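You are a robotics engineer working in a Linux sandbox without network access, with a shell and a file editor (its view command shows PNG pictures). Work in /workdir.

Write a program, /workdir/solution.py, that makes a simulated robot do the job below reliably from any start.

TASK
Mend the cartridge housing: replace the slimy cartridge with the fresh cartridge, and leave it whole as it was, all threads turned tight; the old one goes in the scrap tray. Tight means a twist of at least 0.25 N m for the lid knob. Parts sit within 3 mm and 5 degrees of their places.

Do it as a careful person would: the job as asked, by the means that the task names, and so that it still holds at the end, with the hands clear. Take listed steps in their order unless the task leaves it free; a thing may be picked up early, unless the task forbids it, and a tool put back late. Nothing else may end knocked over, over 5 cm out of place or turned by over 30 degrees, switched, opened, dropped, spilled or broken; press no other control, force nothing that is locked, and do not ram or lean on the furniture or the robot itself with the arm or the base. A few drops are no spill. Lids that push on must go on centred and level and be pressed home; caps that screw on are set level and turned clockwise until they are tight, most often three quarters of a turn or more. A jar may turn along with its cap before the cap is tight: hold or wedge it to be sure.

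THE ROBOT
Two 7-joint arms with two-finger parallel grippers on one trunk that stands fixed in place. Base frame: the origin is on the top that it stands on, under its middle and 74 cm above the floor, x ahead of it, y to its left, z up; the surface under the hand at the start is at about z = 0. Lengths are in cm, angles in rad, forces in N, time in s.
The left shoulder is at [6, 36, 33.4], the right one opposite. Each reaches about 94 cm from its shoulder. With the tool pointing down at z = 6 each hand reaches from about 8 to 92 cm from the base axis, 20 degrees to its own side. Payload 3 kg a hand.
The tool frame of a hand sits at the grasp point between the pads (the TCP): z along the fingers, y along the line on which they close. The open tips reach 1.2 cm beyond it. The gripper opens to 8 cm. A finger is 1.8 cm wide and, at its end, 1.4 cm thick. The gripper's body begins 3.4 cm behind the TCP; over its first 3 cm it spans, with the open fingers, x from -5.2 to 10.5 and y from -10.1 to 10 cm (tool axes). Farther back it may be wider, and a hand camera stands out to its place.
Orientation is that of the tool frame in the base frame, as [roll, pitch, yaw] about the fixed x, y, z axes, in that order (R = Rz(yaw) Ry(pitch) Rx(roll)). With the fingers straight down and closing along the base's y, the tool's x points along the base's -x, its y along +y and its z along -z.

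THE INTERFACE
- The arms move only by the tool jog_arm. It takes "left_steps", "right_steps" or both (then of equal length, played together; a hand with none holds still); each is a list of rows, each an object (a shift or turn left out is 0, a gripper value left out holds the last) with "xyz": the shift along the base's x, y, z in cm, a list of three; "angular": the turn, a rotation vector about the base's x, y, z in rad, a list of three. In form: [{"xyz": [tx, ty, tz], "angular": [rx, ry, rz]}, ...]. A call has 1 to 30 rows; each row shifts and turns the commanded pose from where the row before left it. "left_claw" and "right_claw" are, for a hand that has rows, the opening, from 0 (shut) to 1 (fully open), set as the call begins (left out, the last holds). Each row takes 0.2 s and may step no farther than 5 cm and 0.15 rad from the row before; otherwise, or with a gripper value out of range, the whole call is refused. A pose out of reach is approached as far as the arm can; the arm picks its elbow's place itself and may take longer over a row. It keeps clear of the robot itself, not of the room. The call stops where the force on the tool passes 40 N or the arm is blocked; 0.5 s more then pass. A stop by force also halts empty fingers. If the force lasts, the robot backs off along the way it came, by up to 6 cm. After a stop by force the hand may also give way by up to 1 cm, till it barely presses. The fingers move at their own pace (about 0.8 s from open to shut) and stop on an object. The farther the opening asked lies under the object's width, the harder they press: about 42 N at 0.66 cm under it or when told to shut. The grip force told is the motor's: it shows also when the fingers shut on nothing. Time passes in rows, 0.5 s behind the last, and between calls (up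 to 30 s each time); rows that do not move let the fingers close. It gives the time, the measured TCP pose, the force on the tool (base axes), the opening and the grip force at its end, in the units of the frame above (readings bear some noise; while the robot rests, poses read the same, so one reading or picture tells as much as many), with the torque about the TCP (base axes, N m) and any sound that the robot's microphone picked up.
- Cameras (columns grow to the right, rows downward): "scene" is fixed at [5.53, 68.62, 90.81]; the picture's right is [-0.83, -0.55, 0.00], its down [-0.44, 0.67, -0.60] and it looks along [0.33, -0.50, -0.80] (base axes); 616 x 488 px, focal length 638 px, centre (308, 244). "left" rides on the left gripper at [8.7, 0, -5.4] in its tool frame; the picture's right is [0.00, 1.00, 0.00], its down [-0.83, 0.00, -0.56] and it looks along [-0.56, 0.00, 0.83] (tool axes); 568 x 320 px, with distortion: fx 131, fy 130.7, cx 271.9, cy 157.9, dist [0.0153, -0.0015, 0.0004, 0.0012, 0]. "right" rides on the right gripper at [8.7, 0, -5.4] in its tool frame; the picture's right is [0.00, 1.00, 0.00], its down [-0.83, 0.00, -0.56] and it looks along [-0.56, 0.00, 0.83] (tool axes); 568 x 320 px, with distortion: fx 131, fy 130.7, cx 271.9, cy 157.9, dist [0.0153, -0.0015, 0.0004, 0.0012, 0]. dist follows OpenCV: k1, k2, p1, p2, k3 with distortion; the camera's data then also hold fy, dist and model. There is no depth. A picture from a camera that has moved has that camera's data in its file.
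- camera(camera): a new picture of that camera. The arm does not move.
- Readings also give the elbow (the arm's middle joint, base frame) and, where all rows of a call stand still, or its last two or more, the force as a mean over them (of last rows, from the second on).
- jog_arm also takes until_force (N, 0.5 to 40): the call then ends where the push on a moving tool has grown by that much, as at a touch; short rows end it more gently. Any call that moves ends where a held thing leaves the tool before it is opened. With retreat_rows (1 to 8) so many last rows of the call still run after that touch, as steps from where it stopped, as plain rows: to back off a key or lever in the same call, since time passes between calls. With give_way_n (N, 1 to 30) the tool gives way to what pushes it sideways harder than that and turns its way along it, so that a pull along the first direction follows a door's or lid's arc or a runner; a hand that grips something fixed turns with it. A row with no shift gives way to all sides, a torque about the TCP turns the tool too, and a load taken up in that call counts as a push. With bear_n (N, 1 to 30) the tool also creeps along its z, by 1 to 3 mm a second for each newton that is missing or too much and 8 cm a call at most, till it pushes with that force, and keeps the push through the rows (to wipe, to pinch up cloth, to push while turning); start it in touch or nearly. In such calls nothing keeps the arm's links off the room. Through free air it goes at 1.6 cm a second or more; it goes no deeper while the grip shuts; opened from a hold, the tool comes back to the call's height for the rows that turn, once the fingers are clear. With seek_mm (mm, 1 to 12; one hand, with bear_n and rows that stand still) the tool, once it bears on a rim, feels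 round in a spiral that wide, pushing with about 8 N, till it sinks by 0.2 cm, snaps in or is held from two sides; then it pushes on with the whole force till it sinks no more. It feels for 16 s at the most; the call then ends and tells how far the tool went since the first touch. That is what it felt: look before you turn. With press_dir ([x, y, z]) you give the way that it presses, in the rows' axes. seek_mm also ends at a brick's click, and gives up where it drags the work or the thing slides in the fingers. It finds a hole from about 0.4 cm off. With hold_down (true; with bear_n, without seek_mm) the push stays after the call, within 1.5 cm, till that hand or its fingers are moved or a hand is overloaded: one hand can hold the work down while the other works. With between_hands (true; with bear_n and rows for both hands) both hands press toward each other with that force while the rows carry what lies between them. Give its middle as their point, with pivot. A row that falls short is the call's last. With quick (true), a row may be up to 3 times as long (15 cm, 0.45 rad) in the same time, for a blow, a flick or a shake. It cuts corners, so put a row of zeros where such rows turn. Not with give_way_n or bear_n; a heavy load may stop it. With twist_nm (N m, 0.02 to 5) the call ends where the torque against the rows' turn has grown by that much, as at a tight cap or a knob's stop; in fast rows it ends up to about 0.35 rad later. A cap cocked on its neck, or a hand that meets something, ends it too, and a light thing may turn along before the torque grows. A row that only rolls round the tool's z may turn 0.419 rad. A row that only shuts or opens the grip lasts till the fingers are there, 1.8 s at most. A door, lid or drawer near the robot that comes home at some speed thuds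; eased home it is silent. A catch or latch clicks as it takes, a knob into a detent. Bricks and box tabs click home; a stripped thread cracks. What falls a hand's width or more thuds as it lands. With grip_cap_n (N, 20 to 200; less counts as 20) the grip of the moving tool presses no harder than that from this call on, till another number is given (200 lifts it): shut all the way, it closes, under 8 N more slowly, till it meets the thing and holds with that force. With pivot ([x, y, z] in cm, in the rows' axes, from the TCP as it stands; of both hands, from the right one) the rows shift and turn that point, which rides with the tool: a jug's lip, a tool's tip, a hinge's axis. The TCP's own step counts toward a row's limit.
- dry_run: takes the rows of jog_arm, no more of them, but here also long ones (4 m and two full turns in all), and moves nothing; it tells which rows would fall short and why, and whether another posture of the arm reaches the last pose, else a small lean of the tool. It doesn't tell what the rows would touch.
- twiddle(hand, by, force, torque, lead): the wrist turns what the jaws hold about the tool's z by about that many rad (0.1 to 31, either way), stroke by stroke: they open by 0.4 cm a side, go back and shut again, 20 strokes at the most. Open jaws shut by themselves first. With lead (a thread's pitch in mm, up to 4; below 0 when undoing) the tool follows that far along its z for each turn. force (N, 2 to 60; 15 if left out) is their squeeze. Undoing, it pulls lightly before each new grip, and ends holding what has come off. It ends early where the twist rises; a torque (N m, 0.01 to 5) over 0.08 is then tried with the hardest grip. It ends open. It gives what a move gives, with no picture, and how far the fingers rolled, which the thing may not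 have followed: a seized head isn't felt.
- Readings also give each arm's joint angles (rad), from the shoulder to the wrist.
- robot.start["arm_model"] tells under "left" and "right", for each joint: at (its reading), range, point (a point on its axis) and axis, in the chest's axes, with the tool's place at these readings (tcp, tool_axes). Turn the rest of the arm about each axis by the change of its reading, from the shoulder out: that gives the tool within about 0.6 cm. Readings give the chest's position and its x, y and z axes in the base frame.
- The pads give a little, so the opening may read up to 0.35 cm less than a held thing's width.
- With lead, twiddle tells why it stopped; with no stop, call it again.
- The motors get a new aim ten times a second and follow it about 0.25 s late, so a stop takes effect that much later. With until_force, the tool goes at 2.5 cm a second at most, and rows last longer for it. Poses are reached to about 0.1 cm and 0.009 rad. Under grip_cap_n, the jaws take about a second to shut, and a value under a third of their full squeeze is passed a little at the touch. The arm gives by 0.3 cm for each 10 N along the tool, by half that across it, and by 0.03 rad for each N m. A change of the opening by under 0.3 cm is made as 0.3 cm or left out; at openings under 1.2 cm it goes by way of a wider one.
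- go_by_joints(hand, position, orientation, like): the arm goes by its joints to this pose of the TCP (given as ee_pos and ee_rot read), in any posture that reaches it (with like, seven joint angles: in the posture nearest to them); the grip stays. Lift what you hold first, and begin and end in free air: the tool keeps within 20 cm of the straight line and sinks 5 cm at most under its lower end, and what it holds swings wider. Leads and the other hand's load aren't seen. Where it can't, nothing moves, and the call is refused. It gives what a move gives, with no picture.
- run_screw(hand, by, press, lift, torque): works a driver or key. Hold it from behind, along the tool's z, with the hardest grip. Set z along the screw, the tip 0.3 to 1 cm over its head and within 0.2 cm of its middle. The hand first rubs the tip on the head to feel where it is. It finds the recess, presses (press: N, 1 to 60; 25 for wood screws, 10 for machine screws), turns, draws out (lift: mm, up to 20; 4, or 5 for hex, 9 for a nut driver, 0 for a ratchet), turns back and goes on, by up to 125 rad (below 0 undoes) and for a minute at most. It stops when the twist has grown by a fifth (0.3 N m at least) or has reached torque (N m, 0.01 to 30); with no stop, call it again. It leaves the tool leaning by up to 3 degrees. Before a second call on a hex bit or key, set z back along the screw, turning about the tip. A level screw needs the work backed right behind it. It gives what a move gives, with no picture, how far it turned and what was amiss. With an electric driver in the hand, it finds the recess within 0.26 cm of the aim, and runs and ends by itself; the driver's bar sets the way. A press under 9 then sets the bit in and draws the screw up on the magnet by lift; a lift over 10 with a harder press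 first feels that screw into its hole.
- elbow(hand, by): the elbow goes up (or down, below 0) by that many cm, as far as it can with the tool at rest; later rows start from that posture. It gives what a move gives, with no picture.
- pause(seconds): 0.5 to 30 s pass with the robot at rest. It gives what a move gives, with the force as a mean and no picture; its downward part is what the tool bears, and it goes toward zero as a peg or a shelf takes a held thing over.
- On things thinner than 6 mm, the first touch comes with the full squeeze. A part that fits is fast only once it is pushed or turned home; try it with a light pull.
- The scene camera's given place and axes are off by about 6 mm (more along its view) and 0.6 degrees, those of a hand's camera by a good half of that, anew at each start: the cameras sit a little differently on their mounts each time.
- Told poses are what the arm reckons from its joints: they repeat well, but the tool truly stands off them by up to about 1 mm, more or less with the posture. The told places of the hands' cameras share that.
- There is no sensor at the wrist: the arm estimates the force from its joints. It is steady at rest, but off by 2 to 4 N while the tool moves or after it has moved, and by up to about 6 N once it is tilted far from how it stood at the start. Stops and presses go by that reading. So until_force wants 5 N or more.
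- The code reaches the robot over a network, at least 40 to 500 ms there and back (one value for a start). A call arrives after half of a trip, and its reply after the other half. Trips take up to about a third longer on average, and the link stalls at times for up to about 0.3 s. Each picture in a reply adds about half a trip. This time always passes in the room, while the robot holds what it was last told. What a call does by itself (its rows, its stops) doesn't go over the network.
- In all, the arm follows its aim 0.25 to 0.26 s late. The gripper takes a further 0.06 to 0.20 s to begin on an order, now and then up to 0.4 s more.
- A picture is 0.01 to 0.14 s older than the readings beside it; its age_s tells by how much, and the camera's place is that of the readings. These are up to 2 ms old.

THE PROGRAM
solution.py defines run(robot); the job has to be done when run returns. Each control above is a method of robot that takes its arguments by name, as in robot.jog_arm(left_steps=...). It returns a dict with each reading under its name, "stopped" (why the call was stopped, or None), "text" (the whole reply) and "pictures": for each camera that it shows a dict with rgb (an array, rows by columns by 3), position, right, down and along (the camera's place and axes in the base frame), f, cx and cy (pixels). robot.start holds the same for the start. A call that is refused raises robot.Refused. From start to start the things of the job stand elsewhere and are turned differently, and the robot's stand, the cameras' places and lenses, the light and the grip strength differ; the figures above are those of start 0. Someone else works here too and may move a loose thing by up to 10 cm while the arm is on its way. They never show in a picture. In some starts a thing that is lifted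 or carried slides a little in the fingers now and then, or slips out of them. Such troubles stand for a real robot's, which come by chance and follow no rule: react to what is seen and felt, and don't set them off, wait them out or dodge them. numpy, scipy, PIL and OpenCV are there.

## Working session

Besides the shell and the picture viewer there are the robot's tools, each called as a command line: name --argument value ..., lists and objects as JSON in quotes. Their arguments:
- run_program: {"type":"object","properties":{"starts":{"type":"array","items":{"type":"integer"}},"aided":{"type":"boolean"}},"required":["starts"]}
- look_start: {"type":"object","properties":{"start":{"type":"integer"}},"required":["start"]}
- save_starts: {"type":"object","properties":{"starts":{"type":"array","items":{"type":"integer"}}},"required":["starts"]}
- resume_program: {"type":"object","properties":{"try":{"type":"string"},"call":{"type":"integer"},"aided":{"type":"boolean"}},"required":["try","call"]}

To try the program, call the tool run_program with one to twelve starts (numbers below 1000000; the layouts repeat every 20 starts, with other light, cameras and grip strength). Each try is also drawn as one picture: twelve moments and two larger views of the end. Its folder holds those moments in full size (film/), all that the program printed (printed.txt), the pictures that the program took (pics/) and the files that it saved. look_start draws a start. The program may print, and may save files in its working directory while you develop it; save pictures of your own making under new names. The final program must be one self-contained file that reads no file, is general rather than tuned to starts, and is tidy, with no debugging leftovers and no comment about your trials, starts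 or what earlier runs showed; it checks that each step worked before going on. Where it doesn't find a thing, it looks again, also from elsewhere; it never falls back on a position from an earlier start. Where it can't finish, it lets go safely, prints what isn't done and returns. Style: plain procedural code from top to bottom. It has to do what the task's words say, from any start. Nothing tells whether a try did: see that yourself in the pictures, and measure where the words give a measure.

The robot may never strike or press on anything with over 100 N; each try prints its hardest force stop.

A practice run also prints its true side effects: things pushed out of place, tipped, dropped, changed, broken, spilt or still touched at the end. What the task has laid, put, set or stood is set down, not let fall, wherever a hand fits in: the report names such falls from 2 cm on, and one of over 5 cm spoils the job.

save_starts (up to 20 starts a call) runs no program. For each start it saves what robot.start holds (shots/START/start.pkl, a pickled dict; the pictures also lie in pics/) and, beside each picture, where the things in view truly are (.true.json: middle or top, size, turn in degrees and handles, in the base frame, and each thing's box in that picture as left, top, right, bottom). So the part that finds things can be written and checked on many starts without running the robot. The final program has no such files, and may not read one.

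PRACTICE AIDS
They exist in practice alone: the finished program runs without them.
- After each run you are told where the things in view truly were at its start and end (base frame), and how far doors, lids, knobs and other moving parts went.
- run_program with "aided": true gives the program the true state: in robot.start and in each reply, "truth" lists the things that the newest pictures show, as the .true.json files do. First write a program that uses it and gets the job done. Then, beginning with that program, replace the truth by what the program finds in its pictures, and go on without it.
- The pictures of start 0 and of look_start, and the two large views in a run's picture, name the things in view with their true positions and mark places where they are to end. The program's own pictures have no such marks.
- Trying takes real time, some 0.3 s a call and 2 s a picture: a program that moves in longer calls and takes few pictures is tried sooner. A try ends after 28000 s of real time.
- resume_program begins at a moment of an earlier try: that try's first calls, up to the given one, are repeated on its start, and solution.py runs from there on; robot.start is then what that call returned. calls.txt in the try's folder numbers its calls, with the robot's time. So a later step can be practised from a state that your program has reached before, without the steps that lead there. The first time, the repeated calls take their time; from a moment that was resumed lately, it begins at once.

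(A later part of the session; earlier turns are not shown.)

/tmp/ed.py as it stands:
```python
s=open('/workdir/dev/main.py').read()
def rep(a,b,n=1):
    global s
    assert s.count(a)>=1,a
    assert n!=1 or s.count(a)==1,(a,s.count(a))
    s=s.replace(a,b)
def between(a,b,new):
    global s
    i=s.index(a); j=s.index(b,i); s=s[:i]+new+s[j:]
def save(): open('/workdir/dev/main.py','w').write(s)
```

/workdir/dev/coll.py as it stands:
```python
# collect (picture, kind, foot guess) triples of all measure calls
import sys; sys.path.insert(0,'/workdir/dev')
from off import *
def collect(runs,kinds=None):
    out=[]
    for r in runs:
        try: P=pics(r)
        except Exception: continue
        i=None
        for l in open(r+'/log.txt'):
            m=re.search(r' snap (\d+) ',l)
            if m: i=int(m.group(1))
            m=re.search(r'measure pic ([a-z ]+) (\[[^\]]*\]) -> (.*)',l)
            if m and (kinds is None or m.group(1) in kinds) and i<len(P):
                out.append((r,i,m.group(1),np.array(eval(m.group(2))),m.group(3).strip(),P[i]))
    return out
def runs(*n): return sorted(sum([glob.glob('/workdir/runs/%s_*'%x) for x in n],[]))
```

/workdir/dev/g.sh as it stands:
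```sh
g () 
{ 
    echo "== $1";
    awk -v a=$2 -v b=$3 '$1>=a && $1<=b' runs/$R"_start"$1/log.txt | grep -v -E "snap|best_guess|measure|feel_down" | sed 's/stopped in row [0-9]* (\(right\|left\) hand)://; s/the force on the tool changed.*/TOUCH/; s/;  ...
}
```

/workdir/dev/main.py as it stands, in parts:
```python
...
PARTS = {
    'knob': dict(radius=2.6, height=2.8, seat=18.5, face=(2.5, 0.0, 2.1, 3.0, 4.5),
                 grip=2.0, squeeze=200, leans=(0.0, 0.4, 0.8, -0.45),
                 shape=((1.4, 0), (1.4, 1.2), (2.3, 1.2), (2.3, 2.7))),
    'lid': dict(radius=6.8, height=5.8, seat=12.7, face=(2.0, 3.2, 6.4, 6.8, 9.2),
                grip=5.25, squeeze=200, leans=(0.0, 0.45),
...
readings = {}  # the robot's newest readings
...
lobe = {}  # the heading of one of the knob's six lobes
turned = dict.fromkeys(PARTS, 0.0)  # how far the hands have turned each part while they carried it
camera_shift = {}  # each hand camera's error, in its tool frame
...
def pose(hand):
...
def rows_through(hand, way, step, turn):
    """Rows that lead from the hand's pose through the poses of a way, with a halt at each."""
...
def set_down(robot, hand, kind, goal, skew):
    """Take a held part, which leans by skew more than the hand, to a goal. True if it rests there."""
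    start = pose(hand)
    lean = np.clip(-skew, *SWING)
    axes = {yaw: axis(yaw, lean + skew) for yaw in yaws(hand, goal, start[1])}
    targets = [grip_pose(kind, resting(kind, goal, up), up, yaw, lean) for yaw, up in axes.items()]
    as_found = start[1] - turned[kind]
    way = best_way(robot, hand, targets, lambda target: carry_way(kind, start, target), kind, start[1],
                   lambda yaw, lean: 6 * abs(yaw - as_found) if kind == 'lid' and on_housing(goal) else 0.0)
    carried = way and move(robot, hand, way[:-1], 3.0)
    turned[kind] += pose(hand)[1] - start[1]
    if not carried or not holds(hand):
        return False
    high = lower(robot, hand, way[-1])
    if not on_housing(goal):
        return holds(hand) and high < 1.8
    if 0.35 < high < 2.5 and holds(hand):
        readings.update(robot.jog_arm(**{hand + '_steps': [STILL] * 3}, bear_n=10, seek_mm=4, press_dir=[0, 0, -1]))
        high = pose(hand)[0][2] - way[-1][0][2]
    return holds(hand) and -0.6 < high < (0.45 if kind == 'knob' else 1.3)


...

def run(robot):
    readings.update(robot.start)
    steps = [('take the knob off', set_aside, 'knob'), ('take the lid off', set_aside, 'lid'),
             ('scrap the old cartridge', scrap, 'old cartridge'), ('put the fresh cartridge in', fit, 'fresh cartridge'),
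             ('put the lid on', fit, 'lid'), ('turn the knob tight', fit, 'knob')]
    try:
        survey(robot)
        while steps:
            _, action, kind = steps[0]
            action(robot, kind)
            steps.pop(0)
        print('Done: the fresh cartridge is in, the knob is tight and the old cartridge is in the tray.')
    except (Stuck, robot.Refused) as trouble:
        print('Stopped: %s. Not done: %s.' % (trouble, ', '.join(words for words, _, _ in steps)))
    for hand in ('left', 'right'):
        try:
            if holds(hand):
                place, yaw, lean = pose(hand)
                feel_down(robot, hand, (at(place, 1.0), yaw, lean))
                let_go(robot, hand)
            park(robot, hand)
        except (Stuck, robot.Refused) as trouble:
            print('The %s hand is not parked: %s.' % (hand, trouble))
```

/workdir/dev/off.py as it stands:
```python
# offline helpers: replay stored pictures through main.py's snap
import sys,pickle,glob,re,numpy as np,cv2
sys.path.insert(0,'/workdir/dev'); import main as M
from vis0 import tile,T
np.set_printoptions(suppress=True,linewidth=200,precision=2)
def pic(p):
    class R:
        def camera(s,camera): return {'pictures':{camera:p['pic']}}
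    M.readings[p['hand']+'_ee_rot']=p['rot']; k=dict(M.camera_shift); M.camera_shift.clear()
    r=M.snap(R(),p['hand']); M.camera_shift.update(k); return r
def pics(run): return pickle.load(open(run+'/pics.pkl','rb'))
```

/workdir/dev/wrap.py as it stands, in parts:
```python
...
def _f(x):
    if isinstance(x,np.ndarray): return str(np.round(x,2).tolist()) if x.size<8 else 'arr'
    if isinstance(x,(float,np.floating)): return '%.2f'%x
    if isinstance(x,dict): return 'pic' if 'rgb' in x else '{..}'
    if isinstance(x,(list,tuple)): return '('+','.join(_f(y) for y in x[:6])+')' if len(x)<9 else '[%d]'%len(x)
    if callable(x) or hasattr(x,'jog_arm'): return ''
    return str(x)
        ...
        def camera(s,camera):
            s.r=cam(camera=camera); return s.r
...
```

run_program --starts '[146,147,148,149,150,151,152,153,154,156,159,161]'

```text
start 146: the program ran to its end; ended at 665 s after 186 calls; force stops 0; side effects: none; picture: runs/042_start146/film.png
truly, at the start (base frame, cm): fresh cartridge middle [17.5, -16.7, 6.3], turned -44.0 degrees; housing lid middle [25.0, 5.0, 15.6], turned -90.0 degrees; lid knob middle [25.0, 5.0, 19.9], turned -90.0 degrees; scrap top [34.0, 32.1, 0.4], turned -103.0 degrees; leaflet middle [56.5, 34.2, 13.3], turned -88.0 degrees
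truly, at the end (base frame, cm): housing lid middle [25.1, 4.9, 15.6], turned -91.0 degrees; lid knob middle [25.0, 4.9, 19.9], turned -5.0 degrees; slimy cartridge middle [34.1, 32.0, 6.7], turned -135.0 degrees; scrap top [34.1, 32.1, 0.4], turned -103.0 degrees
Done: the fresh cartridge is in, the knob is tight and the old cartridge is in the tray.
end t665

start 147: the program ran to its end; ended at 664 s after 185 calls; force stops 0; side effects: none; picture: runs/042_start147/film.png
truly, at the start (base frame, cm): fresh cartridge middle [33.3, -26.4, 6.3], turned -5.0 degrees; housing lid middle [35.0, -5.0, 15.6], turned -90.0 degrees; lid knob middle [35.0, -5.0, 19.9], turned -90.0 degrees; scrap top [30.5, 22.1, 0.4], turned -82.0 degrees; leaflet middle [65.6, 21.1, 13.3], turned -96.0 degrees; housing tank middle [35.0, -5.0, 9.9], turned -90.0 degrees
truly, at the end (base frame, cm): fresh cartridge middle [35.0, -5.2, 8.3], turned -5.0 degrees; housing lid middle [35.0, -5.1, 15.6], turned -90.0 degrees; lid knob middle [35.0, -5.1, 19.9], turned -143.0 degrees; slimy cartridge middle [30.6, 22.0, 6.7], turned -90.0 degrees; scrap top [30.5, 22.1, 0.4], turned -82.0 degrees
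Done: the fresh cartridge is in, the knob is tight and the old cartridge is in the tray.
end t664

start 148: the program ran to its end; ended at 717 s after 228 calls; force stops 0; side effects: none; picture: runs/042_start148/film.png
truly, at the start (base frame, cm): fresh cartridge middle [17.7, -20.6, 6.3], turned -121.0 degrees; housing lid middle [30.0, 5.0, 15.6], turned -90.0 degrees; lid knob middle [30.0, 5.0, 19.9], turned -90.0 degrees; scrap top [26.0, 32.4, 0.4], turned -92.0 degrees; leaflet middle [49.8, 42.6, 13.3], turned -94.0 degrees; housing tank middle [30.0, 5.0, 9.9], turned -90.0 degrees
truly, at the end (base frame, cm): housing lid middle [30.0, 5.0, 15.6], turned -87.0 degrees; lid knob middle [30.0, 5.0, 19.9], turned -135.0 degrees; slimy cartridge middle [26.2, 32.4, 6.7], turned -120.0 degrees; scrap top [26.0, 32.4, 0.4], turned -92.0 degrees
t405 set_down lid failed, holds False, at [50.29, -6.17, 17.7], 23.2 from the housing
t442 set_down lid failed, holds False, at [49.33, -5.78, 17.75], 22.2 from the housing
Done: the fresh cartridge is in, the knob is tight and the old cartridge is in the tray.
end t717

start 149: the program ran to its end; ended at 632 s after 208 calls; force stops 0; side effects: none; picture: runs/042_start149/film.png
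truly, at the start (base frame, cm): fresh cartridge middle [24.5, -37.9, 6.3], turned 1.0 degrees; housing lid middle [25.0, -10.0, 15.6], turned -90.0 degrees; lid knob middle [25.0, -10.0, 19.9], turned -90.0 degrees; scrap top [20.0, 11.5, 0.4], turned -95.0 degrees; housing tank middle [25.0, -10.0, 9.9], turned -90.0 degrees
truly, at the end (base frame, cm): housing lid middle [25.1, -10.0, 15.6], turned -90.0 degrees; lid knob middle [25.0, -10.0, 19.9], turned 175.0 degrees; slimy cartridge middle [20.0, 11.4, 6.7], turned -87.0 degrees; scrap top [20.0, 11.5, 0.4], turned -95.0 degrees
t224 set_down lid failed, holds False, at [24.95, -10.14, 26.68], 0.0 from the housing
t244 set_down lid failed, holds False, at [52.7, -13.69, 26.8], 28.0 from the housing
Done: the fresh cartridge is in, the knob is tight and the old cartridge is in the tray.
end t632

start 150: the program ran to its end; ended at 686 s after 219 calls; force stops 0; side effects: none; picture: runs/042_start150/film.png
truly, at the start (base frame, cm): fresh cartridge middle [38.6, -23.7, 6.3], turned 85.0 degrees; housing lid middle [25.0, -5.0, 15.6], turned -90.0 degrees; lid knob middle [25.0, -5.0, 19.9], turned -90.0 degrees; scrap top [24.7, 22.2, 0.4], turned -112.0 degrees; leaflet middle [47.9, 34.1, 13.3], turned -89.0 degrees
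truly, at the end (base frame, cm): housing lid middle [25.0, -5.1, 15.6], turned -91.0 degrees; lid knob middle [25.0, -5.1, 19.9], turned -129.0 degrees; slimy cartridge middle [24.7, 22.2, 6.7], turned -119.0 degrees; scrap top [24.7, 22.2, 0.4], turned -112.0 degrees
t416 stopped in row 13 (right hand): the arm was blocked (hand on something outside); the commanded pose 
Done: the fresh cartridge is in, the knob is tight and the old cartridge is in the tray.
end t686

start 151: the program ran to its end; ended at 684 s after 187 calls; force stops 0; side effects: none; picture: runs/042_start151/film.png
truly, at the start (base frame, cm): fresh cartridge middle [26.9, -27.2, 6.3], turned 101.0 degrees; housing lid middle [25.0, 0.0, 15.6], turned -90.0 degrees; lid knob middle [25.0, 0.0, 19.9], turned -90.0 degrees; scrap top [25.6, 30.0, 0.4], turned -119.0 degrees; leaflet middle [50.4, 23.3, 13.3], turned -92.0 degrees
truly, at the end (base frame, cm): housing lid middle [25.0, -0.1, 15.6], turned -87.0 degrees; lid knob middle [25.0, -0.1, 19.9], turned -4.0 degrees; slimy cartridge middle [25.7, 30.0, 6.7], turned -135.0 degrees; scrap top [25.6, 30.0, 0.4], turned -119.0 degrees
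t255 set_down lid failed, holds False, at [44.73, -9.1, 26.82], 21.8 from the housing
Done: the fresh cartridge is in, the knob is tight and the old cartridge is in the tray.
end t684

start 152: the program ran to its end; ended at 609 s after 186 calls; force stops 0; side effects: none; picture: runs/042_start152/film.png
truly, at the start (base frame, cm): fresh cartridge middle [12.7, -21.2, 6.3], turned -110.0 degrees; housing lid middle [30.0, -5.0, 15.6], turned -90.0 degrees; lid knob middle [30.0, -5.0, 19.9], turned -90.0 degrees; scrap top [26.7, 21.2, 0.4], turned -116.0 degrees; leaflet middle [59.1, 18.6, 13.3], turned -90.0 degrees; housing tank middle [30.0, -5.0, 9.9], turned -90.0 degrees
truly, at the end (base frame, cm): fresh cartridge middle [30.0, -5.0, 8.3], turned -109.0 degrees; housing lid middle [30.0, -5.0, 15.6], turned -90.0 degrees; lid knob middle [30.0, -5.0, 19.9], turned -133.0 degrees; slimy cartridge middle [26.6, 21.2, 6.7], turned -90.0 degrees; scrap top [26.7, 21.2, 0.4], turned -116.0 degrees
Done: the fresh cartridge is in, the knob is tight and the old cartridge is in the tray.
end t608

start 153: the program ran to its end; ended at 682 s after 212 calls; force stops 0; side effects: none; picture: runs/042_start153/film.png
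truly, at the start (base frame, cm): fresh cartridge middle [34.5, -23.4, 6.3], turned 20.0 degrees; housing lid middle [35.0, 5.0, 15.6], turned -90.0 degrees; lid knob middle [35.0, 5.0, 19.9], turned -90.0 degrees; scrap top [36.6, 29.5, 0.4], turned -85.0 degrees; leaflet middle [57.2, 44.1, 13.3], turned -93.0 degrees; scrap tray middle [36.6, 29.5, 1.5], turned -85.0 degrees; housing tank middle [35.0, 5.0, 9.9], turned -90.0 degrees
truly, at the end (base frame, cm): housing lid middle [35.0, 4.9, 15.6], turned -89.0 degrees; lid knob middle [35.0, 5.0, 19.9], turned -133.0 degrees; slimy cartridge middle [36.6, 29.5, 6.7], turned 180.0 degrees; scrap top [36.6, 29.5, 0.4], turned -85.0 degrees
Done: the fresh cartridge is in, the knob is tight and the old cartridge is in the tray.
end t682

start 154: the program ran to its end; ended at 726 s after 233 calls; force stops 0; side effects: none; picture: runs/042_start154/film.png
truly, at the start (base frame, cm): fresh cartridge middle [19.3, -27.0, 6.3], turned -59.0 degrees; housing lid middle [30.0, -5.0, 15.6], turned -90.0 degrees; lid knob middle [30.0, -5.0, 19.9], turned -90.0 degrees; scrap top [26.7, 19.6, 0.4], turned -110.0 degrees; leaflet middle [60.3, 19.3, 13.3], turned -83.0 degrees; housing tank middle [30.0, -5.0, 9.9], turned -90.0 degrees
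truly, at the end (base frame, cm): fresh cartridge middle [29.9, -5.2, 8.3], turned -61.0 degrees; housing lid middle [29.9, -5.2, 15.6], turned -91.0 degrees; lid knob middle [29.9, -5.1, 19.9], turned -134.0 degrees; slimy cartridge middle [26.8, 19.5, 6.7], turned -90.0 degrees; scrap top [26.7, 19.6, 0.4], turned -110.0 degrees
t364 set_down fresh cartridge failed, holds False, at [19.45, -27.07, 21.18], 24.4 from the housing
Done: the fresh cartridge is in, the knob is tight and the old cartridge is in the tray.
end t726

start 156: the program ran to its end; ended at 615 s after 188 calls; force stops 0; side effects: none; picture: runs/042_start156/film.png
truly, at the start (base frame, cm): housing lid middle [20.0, 0.0, 15.6], turned -90.0 degrees; lid knob middle [20.0, 0.0, 19.9], turned -90.0 degrees; scrap top [20.8, 29.6, 0.4], turned -89.0 degrees; leaflet middle [50.0, 22.5, 13.3], turned -96.0 degrees
truly, at the end (base frame, cm): housing lid middle [20.0, -0.2, 15.6], turned -87.0 degrees; slimy cartridge middle [21.1, 29.6, 6.7], turned -90.0 degrees; scrap top [20.8, 29.6, 0.4], turned -89.0 degrees
t190 set_down knob failed, holds False, at [37.05, -13.77, 23.49], 22.1 from the housing
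Done: the fresh cartridge is in, the knob is tight and the old cartridge is in the tray.
end t615

start 159: the program ran to its end; ended at 647 s after 190 calls; force stops 0; side effects: none; picture: runs/042_start159/film.png
truly, at the start (base frame, cm): fresh cartridge middle [37.0, -20.5, 6.3], turned 164.0 degrees; housing lid middle [25.0, 0.0, 15.6], turned -90.0 degrees; lid knob middle [25.0, 0.0, 19.9], turned -90.0 degrees; scrap top [23.0, 27.3, 0.4], turned -73.0 degrees; leaflet middle [50.8, 20.3, 13.3], turned -103.0 degrees
truly, at the end (base frame, cm): housing lid middle [25.1, -0.1, 15.6], turned -91.0 degrees; lid knob middle [25.0, -0.1, 19.9], turned 55.0 degrees; slimy cartridge middle [23.1, 27.3, 6.7], turned -90.0 degrees; scrap top [23.0, 27.3, 0.4], turned -73.0 degrees
Done: the fresh cartridge is in, the knob is tight and the old cartridge is in the tray.
end t646

start 161: the program ran to its end; ended at 657 s after 190 calls; force stops 0; side effects: none; picture: runs/042_start161/film.png
truly, at the start (base frame, cm): fresh cartridge middle [42.3, -32.7, 6.3], turned -35.0 degrees; housing lid middle [35.0, 0.0, 15.6], turned -90.0 degrees; lid knob middle [35.0, 0.0, 19.9], turned -90.0 degrees; scrap top [30.9, 29.1, 0.4], turned -72.0 degrees; leaflet middle [59.2, 17.7, 13.3], turned -84.0 degrees; scrap tray middle [30.9, 29.1, 1.5], turned -72.0 degrees
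truly, at the end (base frame, cm): housing lid middle [34.9, -0.1, 15.6], turned -48.0 degrees; lid knob middle [34.9, -0.1, 19.9], turned -145.0 degrees; slimy cartridge middle [30.9, 29.0, 6.7], turned -90.0 degrees; scrap top [30.9, 29.1, 0.4], turned -72.0 degrees
Done: the fresh cartridge is in, the knob is tight and the old cartridge is in the tray.
end t657
```

```bash
cd /workdir; . dev/g.sh; R=042; g 150 398 450 | sed 's/j56 \[[^]]*\]//' | cut -c1-220;  g 161 215 470 | grep -E "lid" | grep -E "best_way|shift" | cut -c1-200; python3 - <<'EOF'
import cv2,glob
ims=[cv2.imread(sorted(glob.glob('/workdir/runs/042_start%d/film/*'%s))[-1]) for s in (156,161)]
import numpy as np
cv2.imwrite('/tmp/a.png',np.hstack(ims))
EOF
```

```text
== 150
 399.1     surround -> True at ([50.93, -0.55, 5.22],0.00,0.45)  gap 7.2 F [0.4, 1.1, -0.7]  
 405.5    pick -> False at ([51.27, -0.52, 10.25],0.00,0.45)  gap 6.37 F [0.9, 0.7, -0.6]  
 405.5   shift -> False 
 405.5   > find  lid None
 405.5    best_way  right  None 0.00 -> (([51.27, -0.52, 17.0],0.00,0.45),([52.99, -2.65, 17.0],-0.79,0.71),([52.99, -2.65, 13.02],-0.79,0.71)) 
 411.6    best_way  right  None -0.78 -> (([52.93, -2.66, 17.0],-0.78,0.71),([56.54, -3.24, 17.0],1.05,0.71),([56.54, -3.24, 13.02],1.05,0.71)) 
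 416.0    move  right (([52.93, -2.66, 17.0],-0.78,0.71),([56.54, -3.24, 17.0],1.05,0.71)) -> False at ([53.48, -2.98, 17.03],0.11,0.71)  gap 7.98 F [0.9, -0.1, 0.1]  the arm was blocked (hand on something outside)
 421.6    best_way  right  None 0.00 -> (([28.07, -62.01, 44.97],0.00,0.01),([56.54, -3.24, 17.0],1.05,0.71),([56.54, -3.24, 13.02],1.05,0.71)) 
 430.1   find -> True where [55.19, -6.05, 0.0]
 430.1   > find  tank right
 430.1    best_way  right  None 1.05 -> (([56.51, -3.36, 22.7],1.05,0.71),([26.44, -2.46, 26.22],1.05,0.71),([26.44, -2.46, 26.22],1.05,0.71)) 
 434.1   find -> True where [25.0, -5.16, 0.0]
 434.1   > find  lid None
 434.1    best_way  right  None 1.05 -> (([26.48, -2.44, 26.23],1.05,0.72),([56.71, -3.43, 22.7],1.05,0.71),([56.71, -3.43, 13.02],1.05,0.71)) 
 442.7   find -> True where [55.19, -6.07, 0.0]
 442.7   > shift  right lid [25.0, -5.16, 12.7]
 442.7    > pick  right lid [0.0, 0.0, 1.0]
 442.7     > surround  right lid [0.0, 0.0, 1.0]
 442.7      best_way  right  lid 1.02  -> (([56.75, -3.41, 17.0],1.05,0.72),([55.34, -5.8, 17.0],1.05,0.45),([55.34, -5.8, 5.25],1.05,0.45),([55.34, -5.8, 27.25],1.05,0.45)) 
 221.7  > shift  right lid [55.75, -26.75, 0.0]
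 221.7     best_way  right  lid 0.89  -> (([37.88, 0.63, 26.25],0.26,0.72),([35.04, -0.13, 22.7],0.79,0.00),([35.04, -0.13, 17.95],0.79,0.00),([35.04, -0.13, 39.95],0.79,0.00)) 
 232.8    best_way  right  lid 0.79  -> (([34.95, -0.17, 26.75],0.79,-0.00),([55.75, -26.75, 26.75],2.88,-0.00),([55.75, -26.75, 5.25],2.88,-0.00)) 
 403.1   > shift  right lid [35.03, -0.13, 12.7]
 403.1      best_way  right  lid 0.89  -> (([56.52, -23.85, 17.0],1.31,0.72),([55.93, -26.64, 17.0],0.79,0.45),([55.93, -26.64, 5.25],0.79,0.45),([55.93, -26.64, 27.25],0.79,0.45)) 
 416.7     best_way  right  lid 0.79  -> (([55.74, -26.82, 26.75],0.79,0.45),([35.08, -0.16, 26.75],-0.52,0.45),([35.08, -0.16, 17.95],-0.52,0.45)) 
```

View /tmp/a.png

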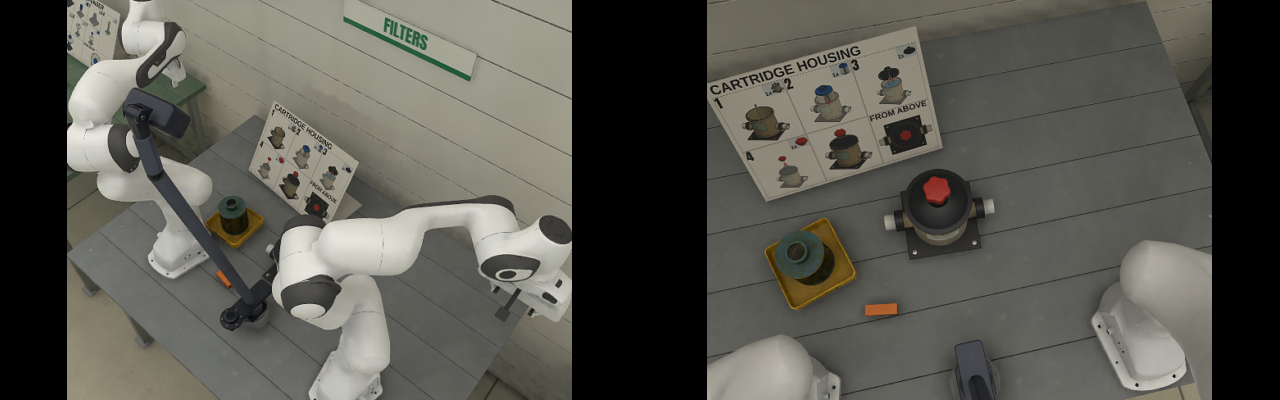

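```bash
cd /workdir; grep -n -E " 41[0-9]\.[0-9]| 42[0-3]\.[0-9]" runs/042_start150/calls.txt | cut -c1-260; grep "blocked" runs/042_start150/log.txt | cut -c1-400; python3 - <<'EOF'
import sys; sys.path.insert(0,'/workdir/dev')
from coll import *
P=pics('runs/042_start156'); a=P[-1]['pic']['rgb'][...,::-1]
P=pics('runs/042_start150'); b=[p['pic']['rgb'][...,::-1] for p in P if p['tag'] in ('t412','t411','t430')]
f=sorted(glob.glob('runs/042_start150/film/*')); print(f,[p['tag'] for p in P])
c=cv2.imread(f[8]); 
cv2.imwrite('/tmp/a.png',np.vstack([np.hstack([a,b[0]]),np.hstack([b[-1],cv2.resize(c,(568,355))[:320]])]))
EOF
```

```text
145:145 411.6 s jog_arm
146:146 411.7 s camera
147:147 412.1 s dry_run
148:148 416.0 s jog_arm
149:149 421.6 s jog_arm
150:150 421.9 s dry_run
 416.0    move  right (([52.93, -2.66, 17.0],-0.78,0.71),([56.54, -3.24, 17.0],1.05,0.71)) -> False at ([53.48, -2.98, 17.03],0.11,0.71) j56 [-0.059, 1.623] gap 7.98 F [0.9, -0.1, 0.1] stopped in row 13 (right hand): the arm was blocked (hand on something outside); the commanded pose is now the 
['runs/042_start150/film/00_0s.png', 'runs/042_start150/film/01_17s.png', 'runs/042_start150/film/02_35s.png', 'runs/042_start150/film/03_154s.png', 'runs/042_start150/film/04_205s.png', 'runs/042_start150/film/05_243s.png', 'runs/042_start150/film/06_286s.png', 'runs/042_start150/film/07_340s.png', 'runs/042_start150/film/08_402s.png', 'runs/042_start150/film/09_475s.png', 'runs/042_start150/film/10_591s.png', 'runs/042_start150/film/11_686s.png'] ['t8', 't12', 't19', 't23', 't26', 't29', 't217', 't220', 't267', 't270', 't273', 't282', 't289', 't292', 't328', 't330', 't340', 't346', 't378', 't380', 't389', 't412', 't430', 't434', 't443', 't473', 't476', 't485', 't516', 't518', 't679']
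```

View /tmp/a.png

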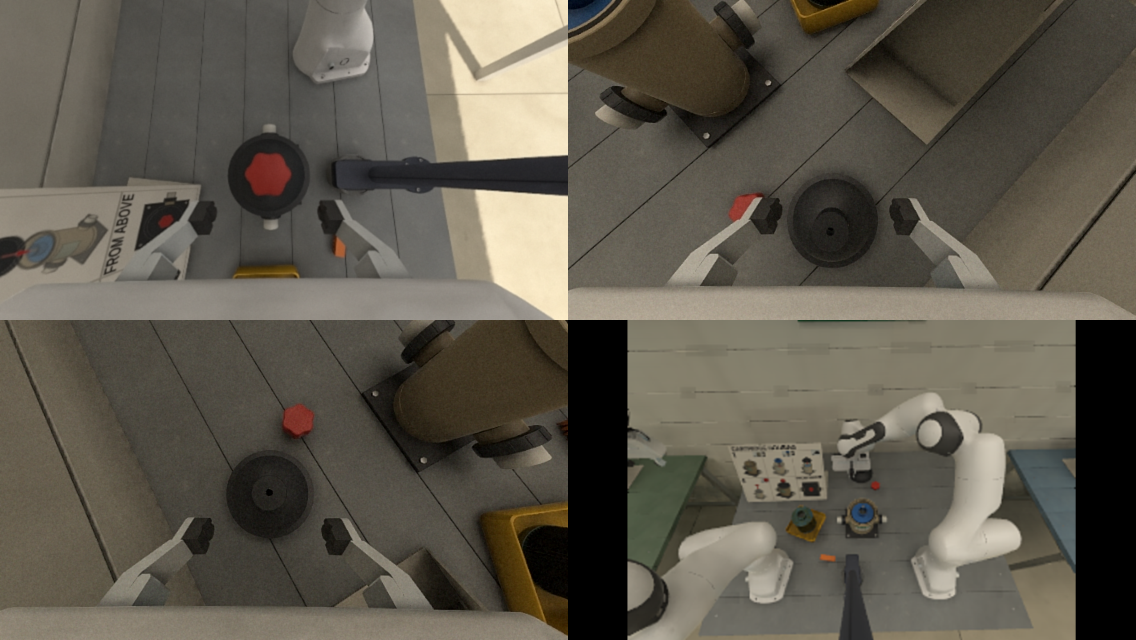

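```bash
cd /workdir; python3 - <<'EOF'
import cv2,glob,numpy as np
f=sorted(glob.glob('runs/042_start150/film/*'))
a,b=[cv2.imread(f[i]) for i in (8,11)]
print(a.shape)
d=cv2.absdiff(a,b)*3
cv2.imwrite('/tmp/a.png',np.hstack([cv2.resize(x[130:330,130:400],None,fx=2,fy=2) for x in (a,b,d)]))
EOF
cat > /tmp/t.py <<'EOF'
def _run(robot):
    readings.update(robot.start)
    hand='right'
    print(pose(hand),readings['right_joint angles'],readings['right_elbow'])
    rows=rows_through(hand,[(np.array([52.93,-2.66,17.0]),-0.78,0.71),(np.array([56.54,-3.24,17.0]),1.05,0.71)],3.5,0.11)
    print(len(rows))
    for i in range(0,len(rows),3):
        readings.update(robot.jog_arm(right_steps=rows[i:i+3]))
        print(i,_f(pose(hand)),readings['right_joint angles'],readings['right_elbow'],readings['right_contact_force'],readings['stopped'])
        if i in (3,6,9): robot.camera(camera='scene')
        if readings['stopped']: break
EOF
cat dev/mk.py; python3 dev/mk.py 042_start150 /tmp/t.py
```

```text
(400, 640, 3)
# mk.py run test.py : main + wrap-free harness with the saved state of a run
import sys,pickle,base64,zlib
st=pickle.load(open('/workdir/runs/%s/state.pkl'%sys.argv[1],'rb'))
b=base64.b64encode(zlib.compress(pickle.dumps(st))).decode()
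src=open('/workdir/dev/main.py').read()+open('/workdir/dev/wrap.py').read()
src+='\nimport base64,zlib\n_st=pickle.loads(zlib.decompress(base64.b64decode("%s")))\nwhere.update(_st["where"]); room.update(_st["room"]); camera_shift.update(_st["shift"]); mounted.extend(_st["mounted"])\n'%b
src+=open(sys.argv[2]).read()
open('/workdir/solution.py','w').write(src)
```

View /tmp/a.png

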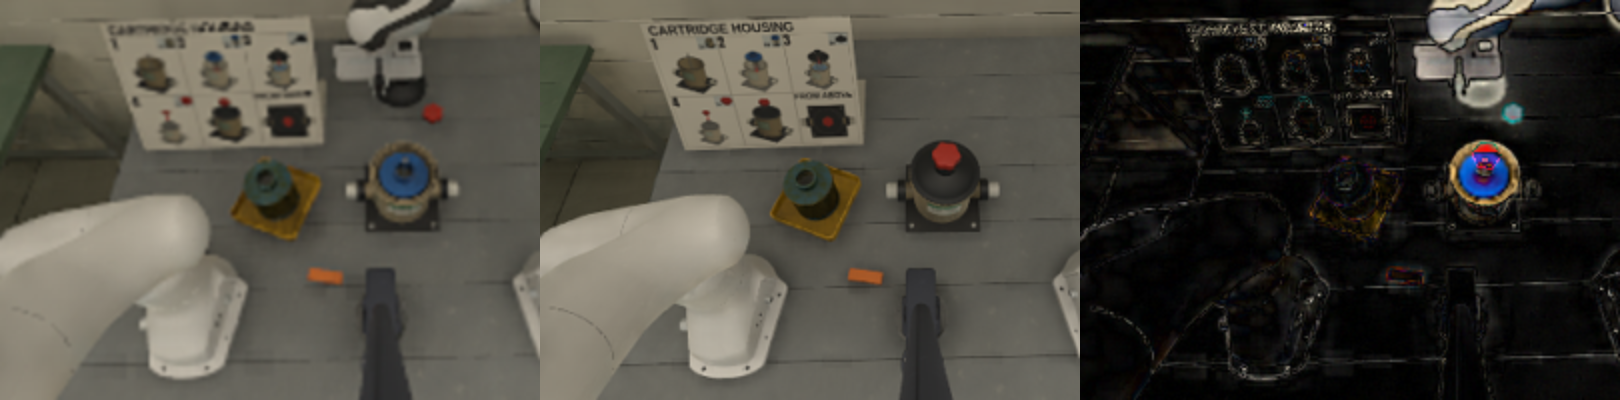

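resume_program --try "042_start150" --call 145

```text
start 150: the program ran to its end; ended at 418 s after 8 calls; force stops 0; side effects: none; picture: runs/043_start150/film.png
truly, at the start (base frame, cm): fresh cartridge middle [38.6, -23.7, 6.3], turned 85.0 degrees; housing lid middle [25.0, -5.0, 15.6], turned -90.0 degrees; lid knob middle [25.0, -5.0, 19.9], turned -90.0 degrees; scrap top [24.7, 22.2, 0.4], turned -112.0 degrees; leaflet middle [47.9, 34.1, 13.3], turned -89.0 degrees
truly, at the end (base frame, cm): fresh cartridge middle [25.0, -5.0, 8.3], turned 85.0 degrees; housing lid middle [55.1, -6.0, 2.9], turned -90.0 degrees; lid knob middle [45.8, -13.5, 1.4], turned -97.0 degrees; slimy cartridge middle [24.7, 22.2, 6.7], turned -119.0 degrees; scrap top [24.7, 22.2, 0.4], turned -112.0 degrees; housing tank middle [25.0, -5.0, 9.9], turned -90.0 degrees; leaflet middle [47.9, 34.1, 13.3], turned -89.0 degrees; scrap tray middle [24.7, 22.2, 1.5], turned -112.0 degrees
(array([52.93, -2.67, 13.08]), np.float64(-0.7809099676015788), np.float64(0.7140168981655597)) [-0.108, 0.602, 0.6, 1.951, 0.415, 0.976, 0.941] [29.88, -33.88, 55.6]
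21
0 ([52.93, -2.71, 16.96],-0.78,0.71) [-0.122, 0.524, 0.616, 1.95, 0.433, 1.045, 0.972] [28.1, -33.9, 57.39] [1.6, -1.1, -1.4] None
3 ([53.53, -2.76, 17.01],-0.46,0.71) [-0.063, 0.639, 0.595, 1.747, 0.237, 1.288, 0.848] [30.6, -32.89, 54.71] [0.6, -0.4, -0.5] None
6 ([54.27, -2.87, 17.04],-0.13,0.71) [0.016, 0.747, 0.583, 1.543, 0.058, 1.51, 0.696] [32.41, -30.99, 51.89] [0.9, 0.6, -0.9] None
9 ([54.86, -2.98, 17.03],0.19,0.71) [0.108, 0.836, 0.576, 1.367, -0.119, 1.696, 0.497] [33.4, -28.51, 49.51] [-0.5, 0.1, -1.0] None
t418 stopped in row 2 (right hand): the arm was blocked; the commanded pose is now the measured one
12 ([54.86, -2.94, 17.0],0.20,0.71) [0.112, 0.838, 0.576, 1.363, -0.122, 1.7, 0.494] [33.42, -28.4, 49.42] [0.6, 0.8, -0.9] stopped in row 2 (right hand): the arm was blocked; the commanded pose is now the measured one
end t418
```

```bash
cd /workdir; cat > /tmp/e7.py <<'EOF'
exec(open('/tmp/ed.py').read())
rep("turned = dict.fromkeys(PARTS, 0.0)  #","turned = {}  #")
rep("as_found = start[1] - turned[kind]","as_found = start[1] - turned.setdefault(kind, 0.0)")
rep("""def run(robot):
    readings.update(robot.start)
""","""def run(robot):
    for notes in (where, mounted, lobe, turned, camera_shift, room, barred):
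        notes.clear()
    readings.update(robot.start)
""")
save()
EOF
python3 /tmp/e7.py; cat dev/main.py dev/wrap.py > solution.py; python3 -c "import solution"
```

```text
(no output)
```

run_program --starts '[200,201,202,203,204,205,206,207,208,209,210,211]'

```text
start 200: the program ran to its end; ended at 616 s after 195 calls; force stops 0; side effects: none; picture: runs/044_start200/film.png
truly, at the start (base frame, cm): fresh cartridge middle [24.7, -15.4, 6.3], turned 170.0 degrees; housing lid middle [35.0, 10.0, 15.6], turned -90.0 degrees; lid knob middle [35.0, 10.0, 19.9], turned -90.0 degrees; scrap top [37.7, 37.7, 0.4], turned -98.0 degrees; housing tank middle [35.0, 10.0, 9.9], turned -90.0 degrees; leaflet middle [60.5, 34.2, 13.3], turned -85.0 degrees; scrap tray middle [37.7, 37.7, 1.5], turned -98.0 degrees
truly, at the end (base frame, cm): housing lid middle [35.0, 9.9, 15.6], turned -91.0 degrees; lid knob middle [35.0, 10.0, 19.9], turned -140.0 degrees; slimy cartridge middle [37.8, 37.5, 6.7], turned -165.0 degrees; scrap top [37.7, 37.7, 0.4], turned -98.0 degrees
Done: the fresh cartridge is in, the knob is tight and the old cartridge is in the tray.
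end t616

start 201: the program ran to its end; ended at 668 s after 192 calls; force stops 0; side effects: none; picture: runs/044_start201/film.png
truly, at the start (base frame, cm): fresh cartridge middle [42.3, -32.7, 6.3], turned -35.0 degrees; housing lid middle [35.0, 0.0, 15.6], turned -90.0 degrees; lid knob middle [35.0, 0.0, 19.9], turned -90.0 degrees; scrap top [30.9, 29.1, 0.4], turned -72.0 degrees; leaflet middle [59.2, 17.7, 13.3], turned -84.0 degrees
truly, at the end (base frame, cm): housing lid middle [34.9, -0.1, 15.6], turned -90.0 degrees; lid knob middle [35.0, -0.1, 19.9], turned 156.0 degrees; slimy cartridge middle [30.9, 29.1, 6.7], turned -105.0 degrees; scrap top [30.9, 29.1, 0.4], turned -72.0 degrees
Done: the fresh cartridge is in, the knob is tight and the old cartridge is in the tray.
end t668

start 202: the program ran to its end; ended at 740 s after 213 calls; force stops 0; side effects: none; picture: runs/044_start202/film.png
truly, at the start (base frame, cm): fresh cartridge middle [29.5, -30.2, 6.3], turned -85.0 degrees; housing lid middle [35.0, 0.0, 15.6], turned -90.0 degrees; lid knob middle [35.0, 0.0, 19.9], turned -90.0 degrees; scrap top [34.3, 28.6, 0.4], turned -71.0 degrees; leaflet middle [67.6, 23.0, 13.3], turned -84.0 degrees
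truly, at the end (base frame, cm): housing lid middle [35.1, -0.2, 15.6], turned -93.0 degrees; lid knob middle [35.0, -0.1, 19.9], turned 153.0 degrees; slimy cartridge middle [34.4, 28.6, 6.7], turned -90.0 degrees; scrap top [34.3, 28.6, 0.4], turned -71.0 degrees
t417 set_down lid failed, holds False, at [55.5, -11.35, 21.12], 23.3 from the housing
Done: the fresh cartridge is in, the knob is tight and the old cartridge is in the tray.
end t740

start 203: the program ran to its end; ended at 779 s after 232 calls; force stops 0; side effects: none; picture: runs/044_start203/film.png
truly, at the start (base frame, cm): fresh cartridge middle [28.9, -19.4, 6.3], turned -129.0 degrees; housing lid middle [25.0, 5.0, 15.6], turned -90.0 degrees; lid knob middle [25.0, 5.0, 19.9], turned -90.0 degrees; scrap top [24.9, 33.4, 0.4], turned -105.0 degrees; leaflet middle [48.6, 28.9, 13.3], turned -90.0 degrees
truly, at the end (base frame, cm): housing lid middle [25.0, 4.4, 15.6], turned 82.0 degrees; lid knob middle [25.0, 4.3, 19.9], turned 98.0 degrees; slimy cartridge middle [25.0, 33.2, 6.7], turned 15.0 degrees; scrap top [24.9, 33.4, 0.4], turned -105.0 degrees
t195 set_down knob failed, holds False, at [27.25, 2.35, 23.59], 3.5 from the housing
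t492 set_down lid failed, holds False, at [54.21, -7.18, 21.1], 31.3 from the housing
Done: the fresh cartridge is in, the knob is tight and the old cartridge is in the tray.
end t779

start 204: the program ran to its end; ended at 635 s after 189 calls; force stops 0; side effects: none; picture: runs/044_start204/film.png
truly, at the start (base frame, cm): fresh cartridge middle [13.4, -12.9, 6.3], turned 24.0 degrees; housing lid middle [30.0, 5.0, 15.6], turned -90.0 degrees; lid knob middle [30.0, 5.0, 19.9], turned -90.0 degrees; scrap top [29.7, 32.2, 0.4], turned -66.0 degrees; leaflet middle [53.7, 21.5, 13.3], turned -96.0 degrees; housing tank middle [30.0, 5.0, 9.9], turned -90.0 degrees
truly, at the end (base frame, cm): housing lid middle [30.0, 5.0, 15.6], turned -88.0 degrees; lid knob middle [30.0, 5.0, 19.9], turned -135.0 degrees; slimy cartridge middle [29.9, 32.2, 6.7], turned -120.0 degrees; scrap top [29.7, 32.2, 0.4], turned -66.0 degrees
Done: the fresh cartridge is in, the knob is tight and the old cartridge is in the tray.
end t635

start 205: the program ran to its end; ended at 620 s after 193 calls; force stops 0; side effects: none; picture: runs/044_start205/film.png
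truly, at the start (base frame, cm): fresh cartridge middle [34.5, -33.0, 6.3], turned -110.0 degrees; housing lid middle [25.0, -10.0, 15.6], turned -90.0 degrees; lid knob middle [25.0, -10.0, 19.9], turned -90.0 degrees; scrap top [25.0, 19.9, 0.4], turned -92.0 degrees; leaflet middle [52.4, 25.3, 13.3], turned -101.0 degrees; housing tank middle [25.0, -10.0, 9.9], turned -90.0 degrees
truly, at the end (base frame, cm): housing lid middle [24.9, -10.1, 15.6], turned -90.0 degrees; lid knob middle [24.9, -10.0, 19.9], turned -139.0 degrees; slimy cartridge middle [25.2, 19.8, 6.7], turned -105.0 degrees; scrap top [25.0, 19.9, 0.4], turned -92.0 degrees
Done: the fresh cartridge is in, the knob is tight and the old cartridge is in the tray.
end t620

start 206: the program ran to its end; ended at 706 s after 209 calls; force stops 0; side effects: none; picture: runs/044_start206/film.png
truly, at the start (base frame, cm): fresh cartridge middle [17.5, -16.7, 6.3], turned -44.0 degrees; housing lid middle [25.0, 5.0, 15.6], turned -90.0 degrees; lid knob middle [25.0, 5.0, 19.9], turned -90.0 degrees; scrap top [34.0, 32.1, 0.4], turned -103.0 degrees; leaflet middle [56.5, 34.2, 13.3], turned -88.0 degrees; scrap tray middle [34.0, 32.1, 1.5], turned -103.0 degrees
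truly, at the end (base frame, cm): housing lid middle [24.9, 4.8, 15.6], turned -93.0 degrees; lid knob middle [24.9, 4.9, 19.9], turned -6.0 degrees; slimy cartridge middle [34.1, 32.1, 6.7], turned -150.0 degrees; scrap top [34.0, 32.1, 0.4], turned -103.0 degrees
Done: the fresh cartridge is in, the knob is tight and the old cartridge is in the tray.
end t706

start 207: the program ran to its end; ended at 669 s after 222 calls; force stops 0; side effects: none; picture: runs/044_start207/film.png
truly, at the start (base frame, cm): fresh cartridge middle [33.3, -26.4, 6.3], turned -5.0 degrees; housing lid middle [35.0, -5.0, 15.6], turned -90.0 degrees; lid knob middle [35.0, -5.0, 19.9], turned -90.0 degrees; scrap top [30.5, 22.1, 0.4], turned -82.0 degrees; leaflet middle [65.6, 21.1, 13.3], turned -96.0 degrees; housing tank middle [35.0, -5.0, 9.9], turned -90.0 degrees
truly, at the end (base frame, cm): fresh cartridge middle [35.0, -5.2, 8.3], turned -12.0 degrees; housing lid middle [35.0, -5.2, 15.6], turned -90.0 degrees; lid knob middle [35.0, -5.1, 19.9], turned 28.0 degrees; slimy cartridge middle [30.7, 22.2, 6.7], turned -90.0 degrees; scrap top [30.5, 22.1, 0.4], turned -82.0 degrees
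t183 set_down knob failed, holds False, at [46.22, -23.94, 10.97], 22.0 from the housing
t232 study knob tilt 180 true None
t260 set_down knob failed, holds False, at [51.71, -19.84, 8.1], 22.3 from the housing
Done: the fresh cartridge is in, the knob is tight and the old cartridge is in the tray.
end t669

start 208: the program ran to its end; ended at 750 s after 222 calls; force stops 0; side effects: none; picture: runs/044_start208/film.png
truly, at the start (base frame, cm): fresh cartridge middle [17.7, -20.6, 6.3], turned -121.0 degrees; housing lid middle [30.0, 5.0, 15.6], turned -90.0 degrees; lid knob middle [30.0, 5.0, 19.9], turned -90.0 degrees; scrap top [26.0, 32.4, 0.4], turned -92.0 degrees; leaflet middle [49.8, 42.6, 13.3], turned -94.0 degrees; scrap tray middle [26.0, 32.4, 1.5], turned -92.0 degrees
truly, at the end (base frame, cm): housing lid middle [30.1, 5.0, 15.6], turned -90.0 degrees; lid knob middle [30.0, 5.0, 19.9], turned -137.0 degrees; slimy cartridge middle [26.1, 32.3, 6.7], turned -135.0 degrees; scrap top [26.0, 32.4, 0.4], turned -92.0 degrees
t183 set_down knob failed, holds False, at [35.75, -9.86, 23.55], 15.9 from the housing
t243 study knob tilt 53 true None
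Done: the fresh cartridge is in, the knob is tight and the old cartridge is in the tray.
end t750

start 209: the program ran to its end; ended at 627 s after 196 calls; force stops 0; side effects: none; picture: runs/044_start209/film.png
truly, at the start (base frame, cm): fresh cartridge middle [24.5, -37.9, 6.3], turned 1.0 degrees; housing lid middle [25.0, -10.0, 15.6], turned -90.0 degrees; lid knob middle [25.0, -10.0, 19.9], turned -90.0 degrees; scrap top [20.0, 11.5, 0.4], turned -95.0 degrees; leaflet middle [45.7, 22.6, 13.3], turned -87.0 degrees
truly, at the end (base frame, cm): housing lid middle [25.0, -10.1, 15.6], turned -89.0 degrees; lid knob middle [25.0, -10.1, 19.9], turned 177.0 degrees; slimy cartridge middle [19.9, 11.6, 6.7], turned -90.0 degrees; scrap top [20.0, 11.5, 0.4], turned -95.0 degrees
Done: the fresh cartridge is in, the knob is tight and the old cartridge is in the tray.
end t627

start 210: the program ran to its end; ended at 695 s after 199 calls; force stops 0; side effects: none; picture: runs/044_start210/film.png
truly, at the start (base frame, cm): fresh cartridge middle [38.6, -23.7, 6.3], turned 85.0 degrees; housing lid middle [25.0, -5.0, 15.6], turned -90.0 degrees; lid knob middle [25.0, -5.0, 19.9], turned -90.0 degrees; leaflet middle [47.9, 34.0, 13.3], turned -89.0 degrees
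truly, at the end (base frame, cm): housing lid middle [24.9, -5.1, 15.6], turned -93.0 degrees; lid knob middle [25.0, -5.0, 19.9], turned -126.0 degrees; slimy cartridge middle [24.9, 22.1, 6.7], turned -131.0 degrees; scrap top [24.7, 22.2, 0.4], turned -112.0 degrees
Done: the fresh cartridge is in, the knob is tight and the old cartridge is in the tray.
end t695

start 211: the program ran to its end; ended at 630 s after 185 calls; force stops 0; side effects: none; picture: runs/044_start211/film.png
truly, at the start (base frame, cm): fresh cartridge middle [26.9, -27.2, 6.3], turned 101.0 degrees; housing lid middle [25.0, 0.0, 15.6], turned -90.0 degrees; lid knob middle [25.0, 0.0, 19.9], turned -90.0 degrees; scrap top [25.6, 30.0, 0.4], turned -119.0 degrees; leaflet middle [50.4, 23.3, 13.3], turned -92.0 degrees
truly, at the end (base frame, cm): housing lid middle [24.9, 0.0, 15.6], turned -89.0 degrees; lid knob middle [25.0, -0.1, 19.9], turned -19.0 degrees; slimy cartridge middle [25.8, 29.8, 6.7], turned -135.0 degrees; scrap top [25.6, 30.0, 0.4], turned -119.0 degrees
Done: the fresh cartridge is in, the knob is tight and the old cartridge is in the tray.
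end t630
```

```bash
cd /workdir; cat dev/g.sh; ls; ls runs 2>/dev/null | tail -5; wc -l dev/main.py
```

```text
g () 
{ 
    echo "== $1";
    awk -v a=$2 -v b=$3 '$1>=a && $1<=b' runs/$R"_start"$1/log.txt | grep -v -E "snap|best_guess|measure|feel_down" | sed 's/stopped in row [0-9]* (\(right\|left\) hand)://; s/the force on the tool changed.*/TOUCH/; s/; the comm.*//' | awk '/unreachable/{n++; if(n<4)print; next}{if(n>3)print "   ..."n; n=0; print}' | cut -c1-250
}
crop.py
dev
log.txt
pics
runs
shots
solution.py
start0
044_start207
044_start208
044_start209
044_start210
044_start211
933 dev/main.py
```

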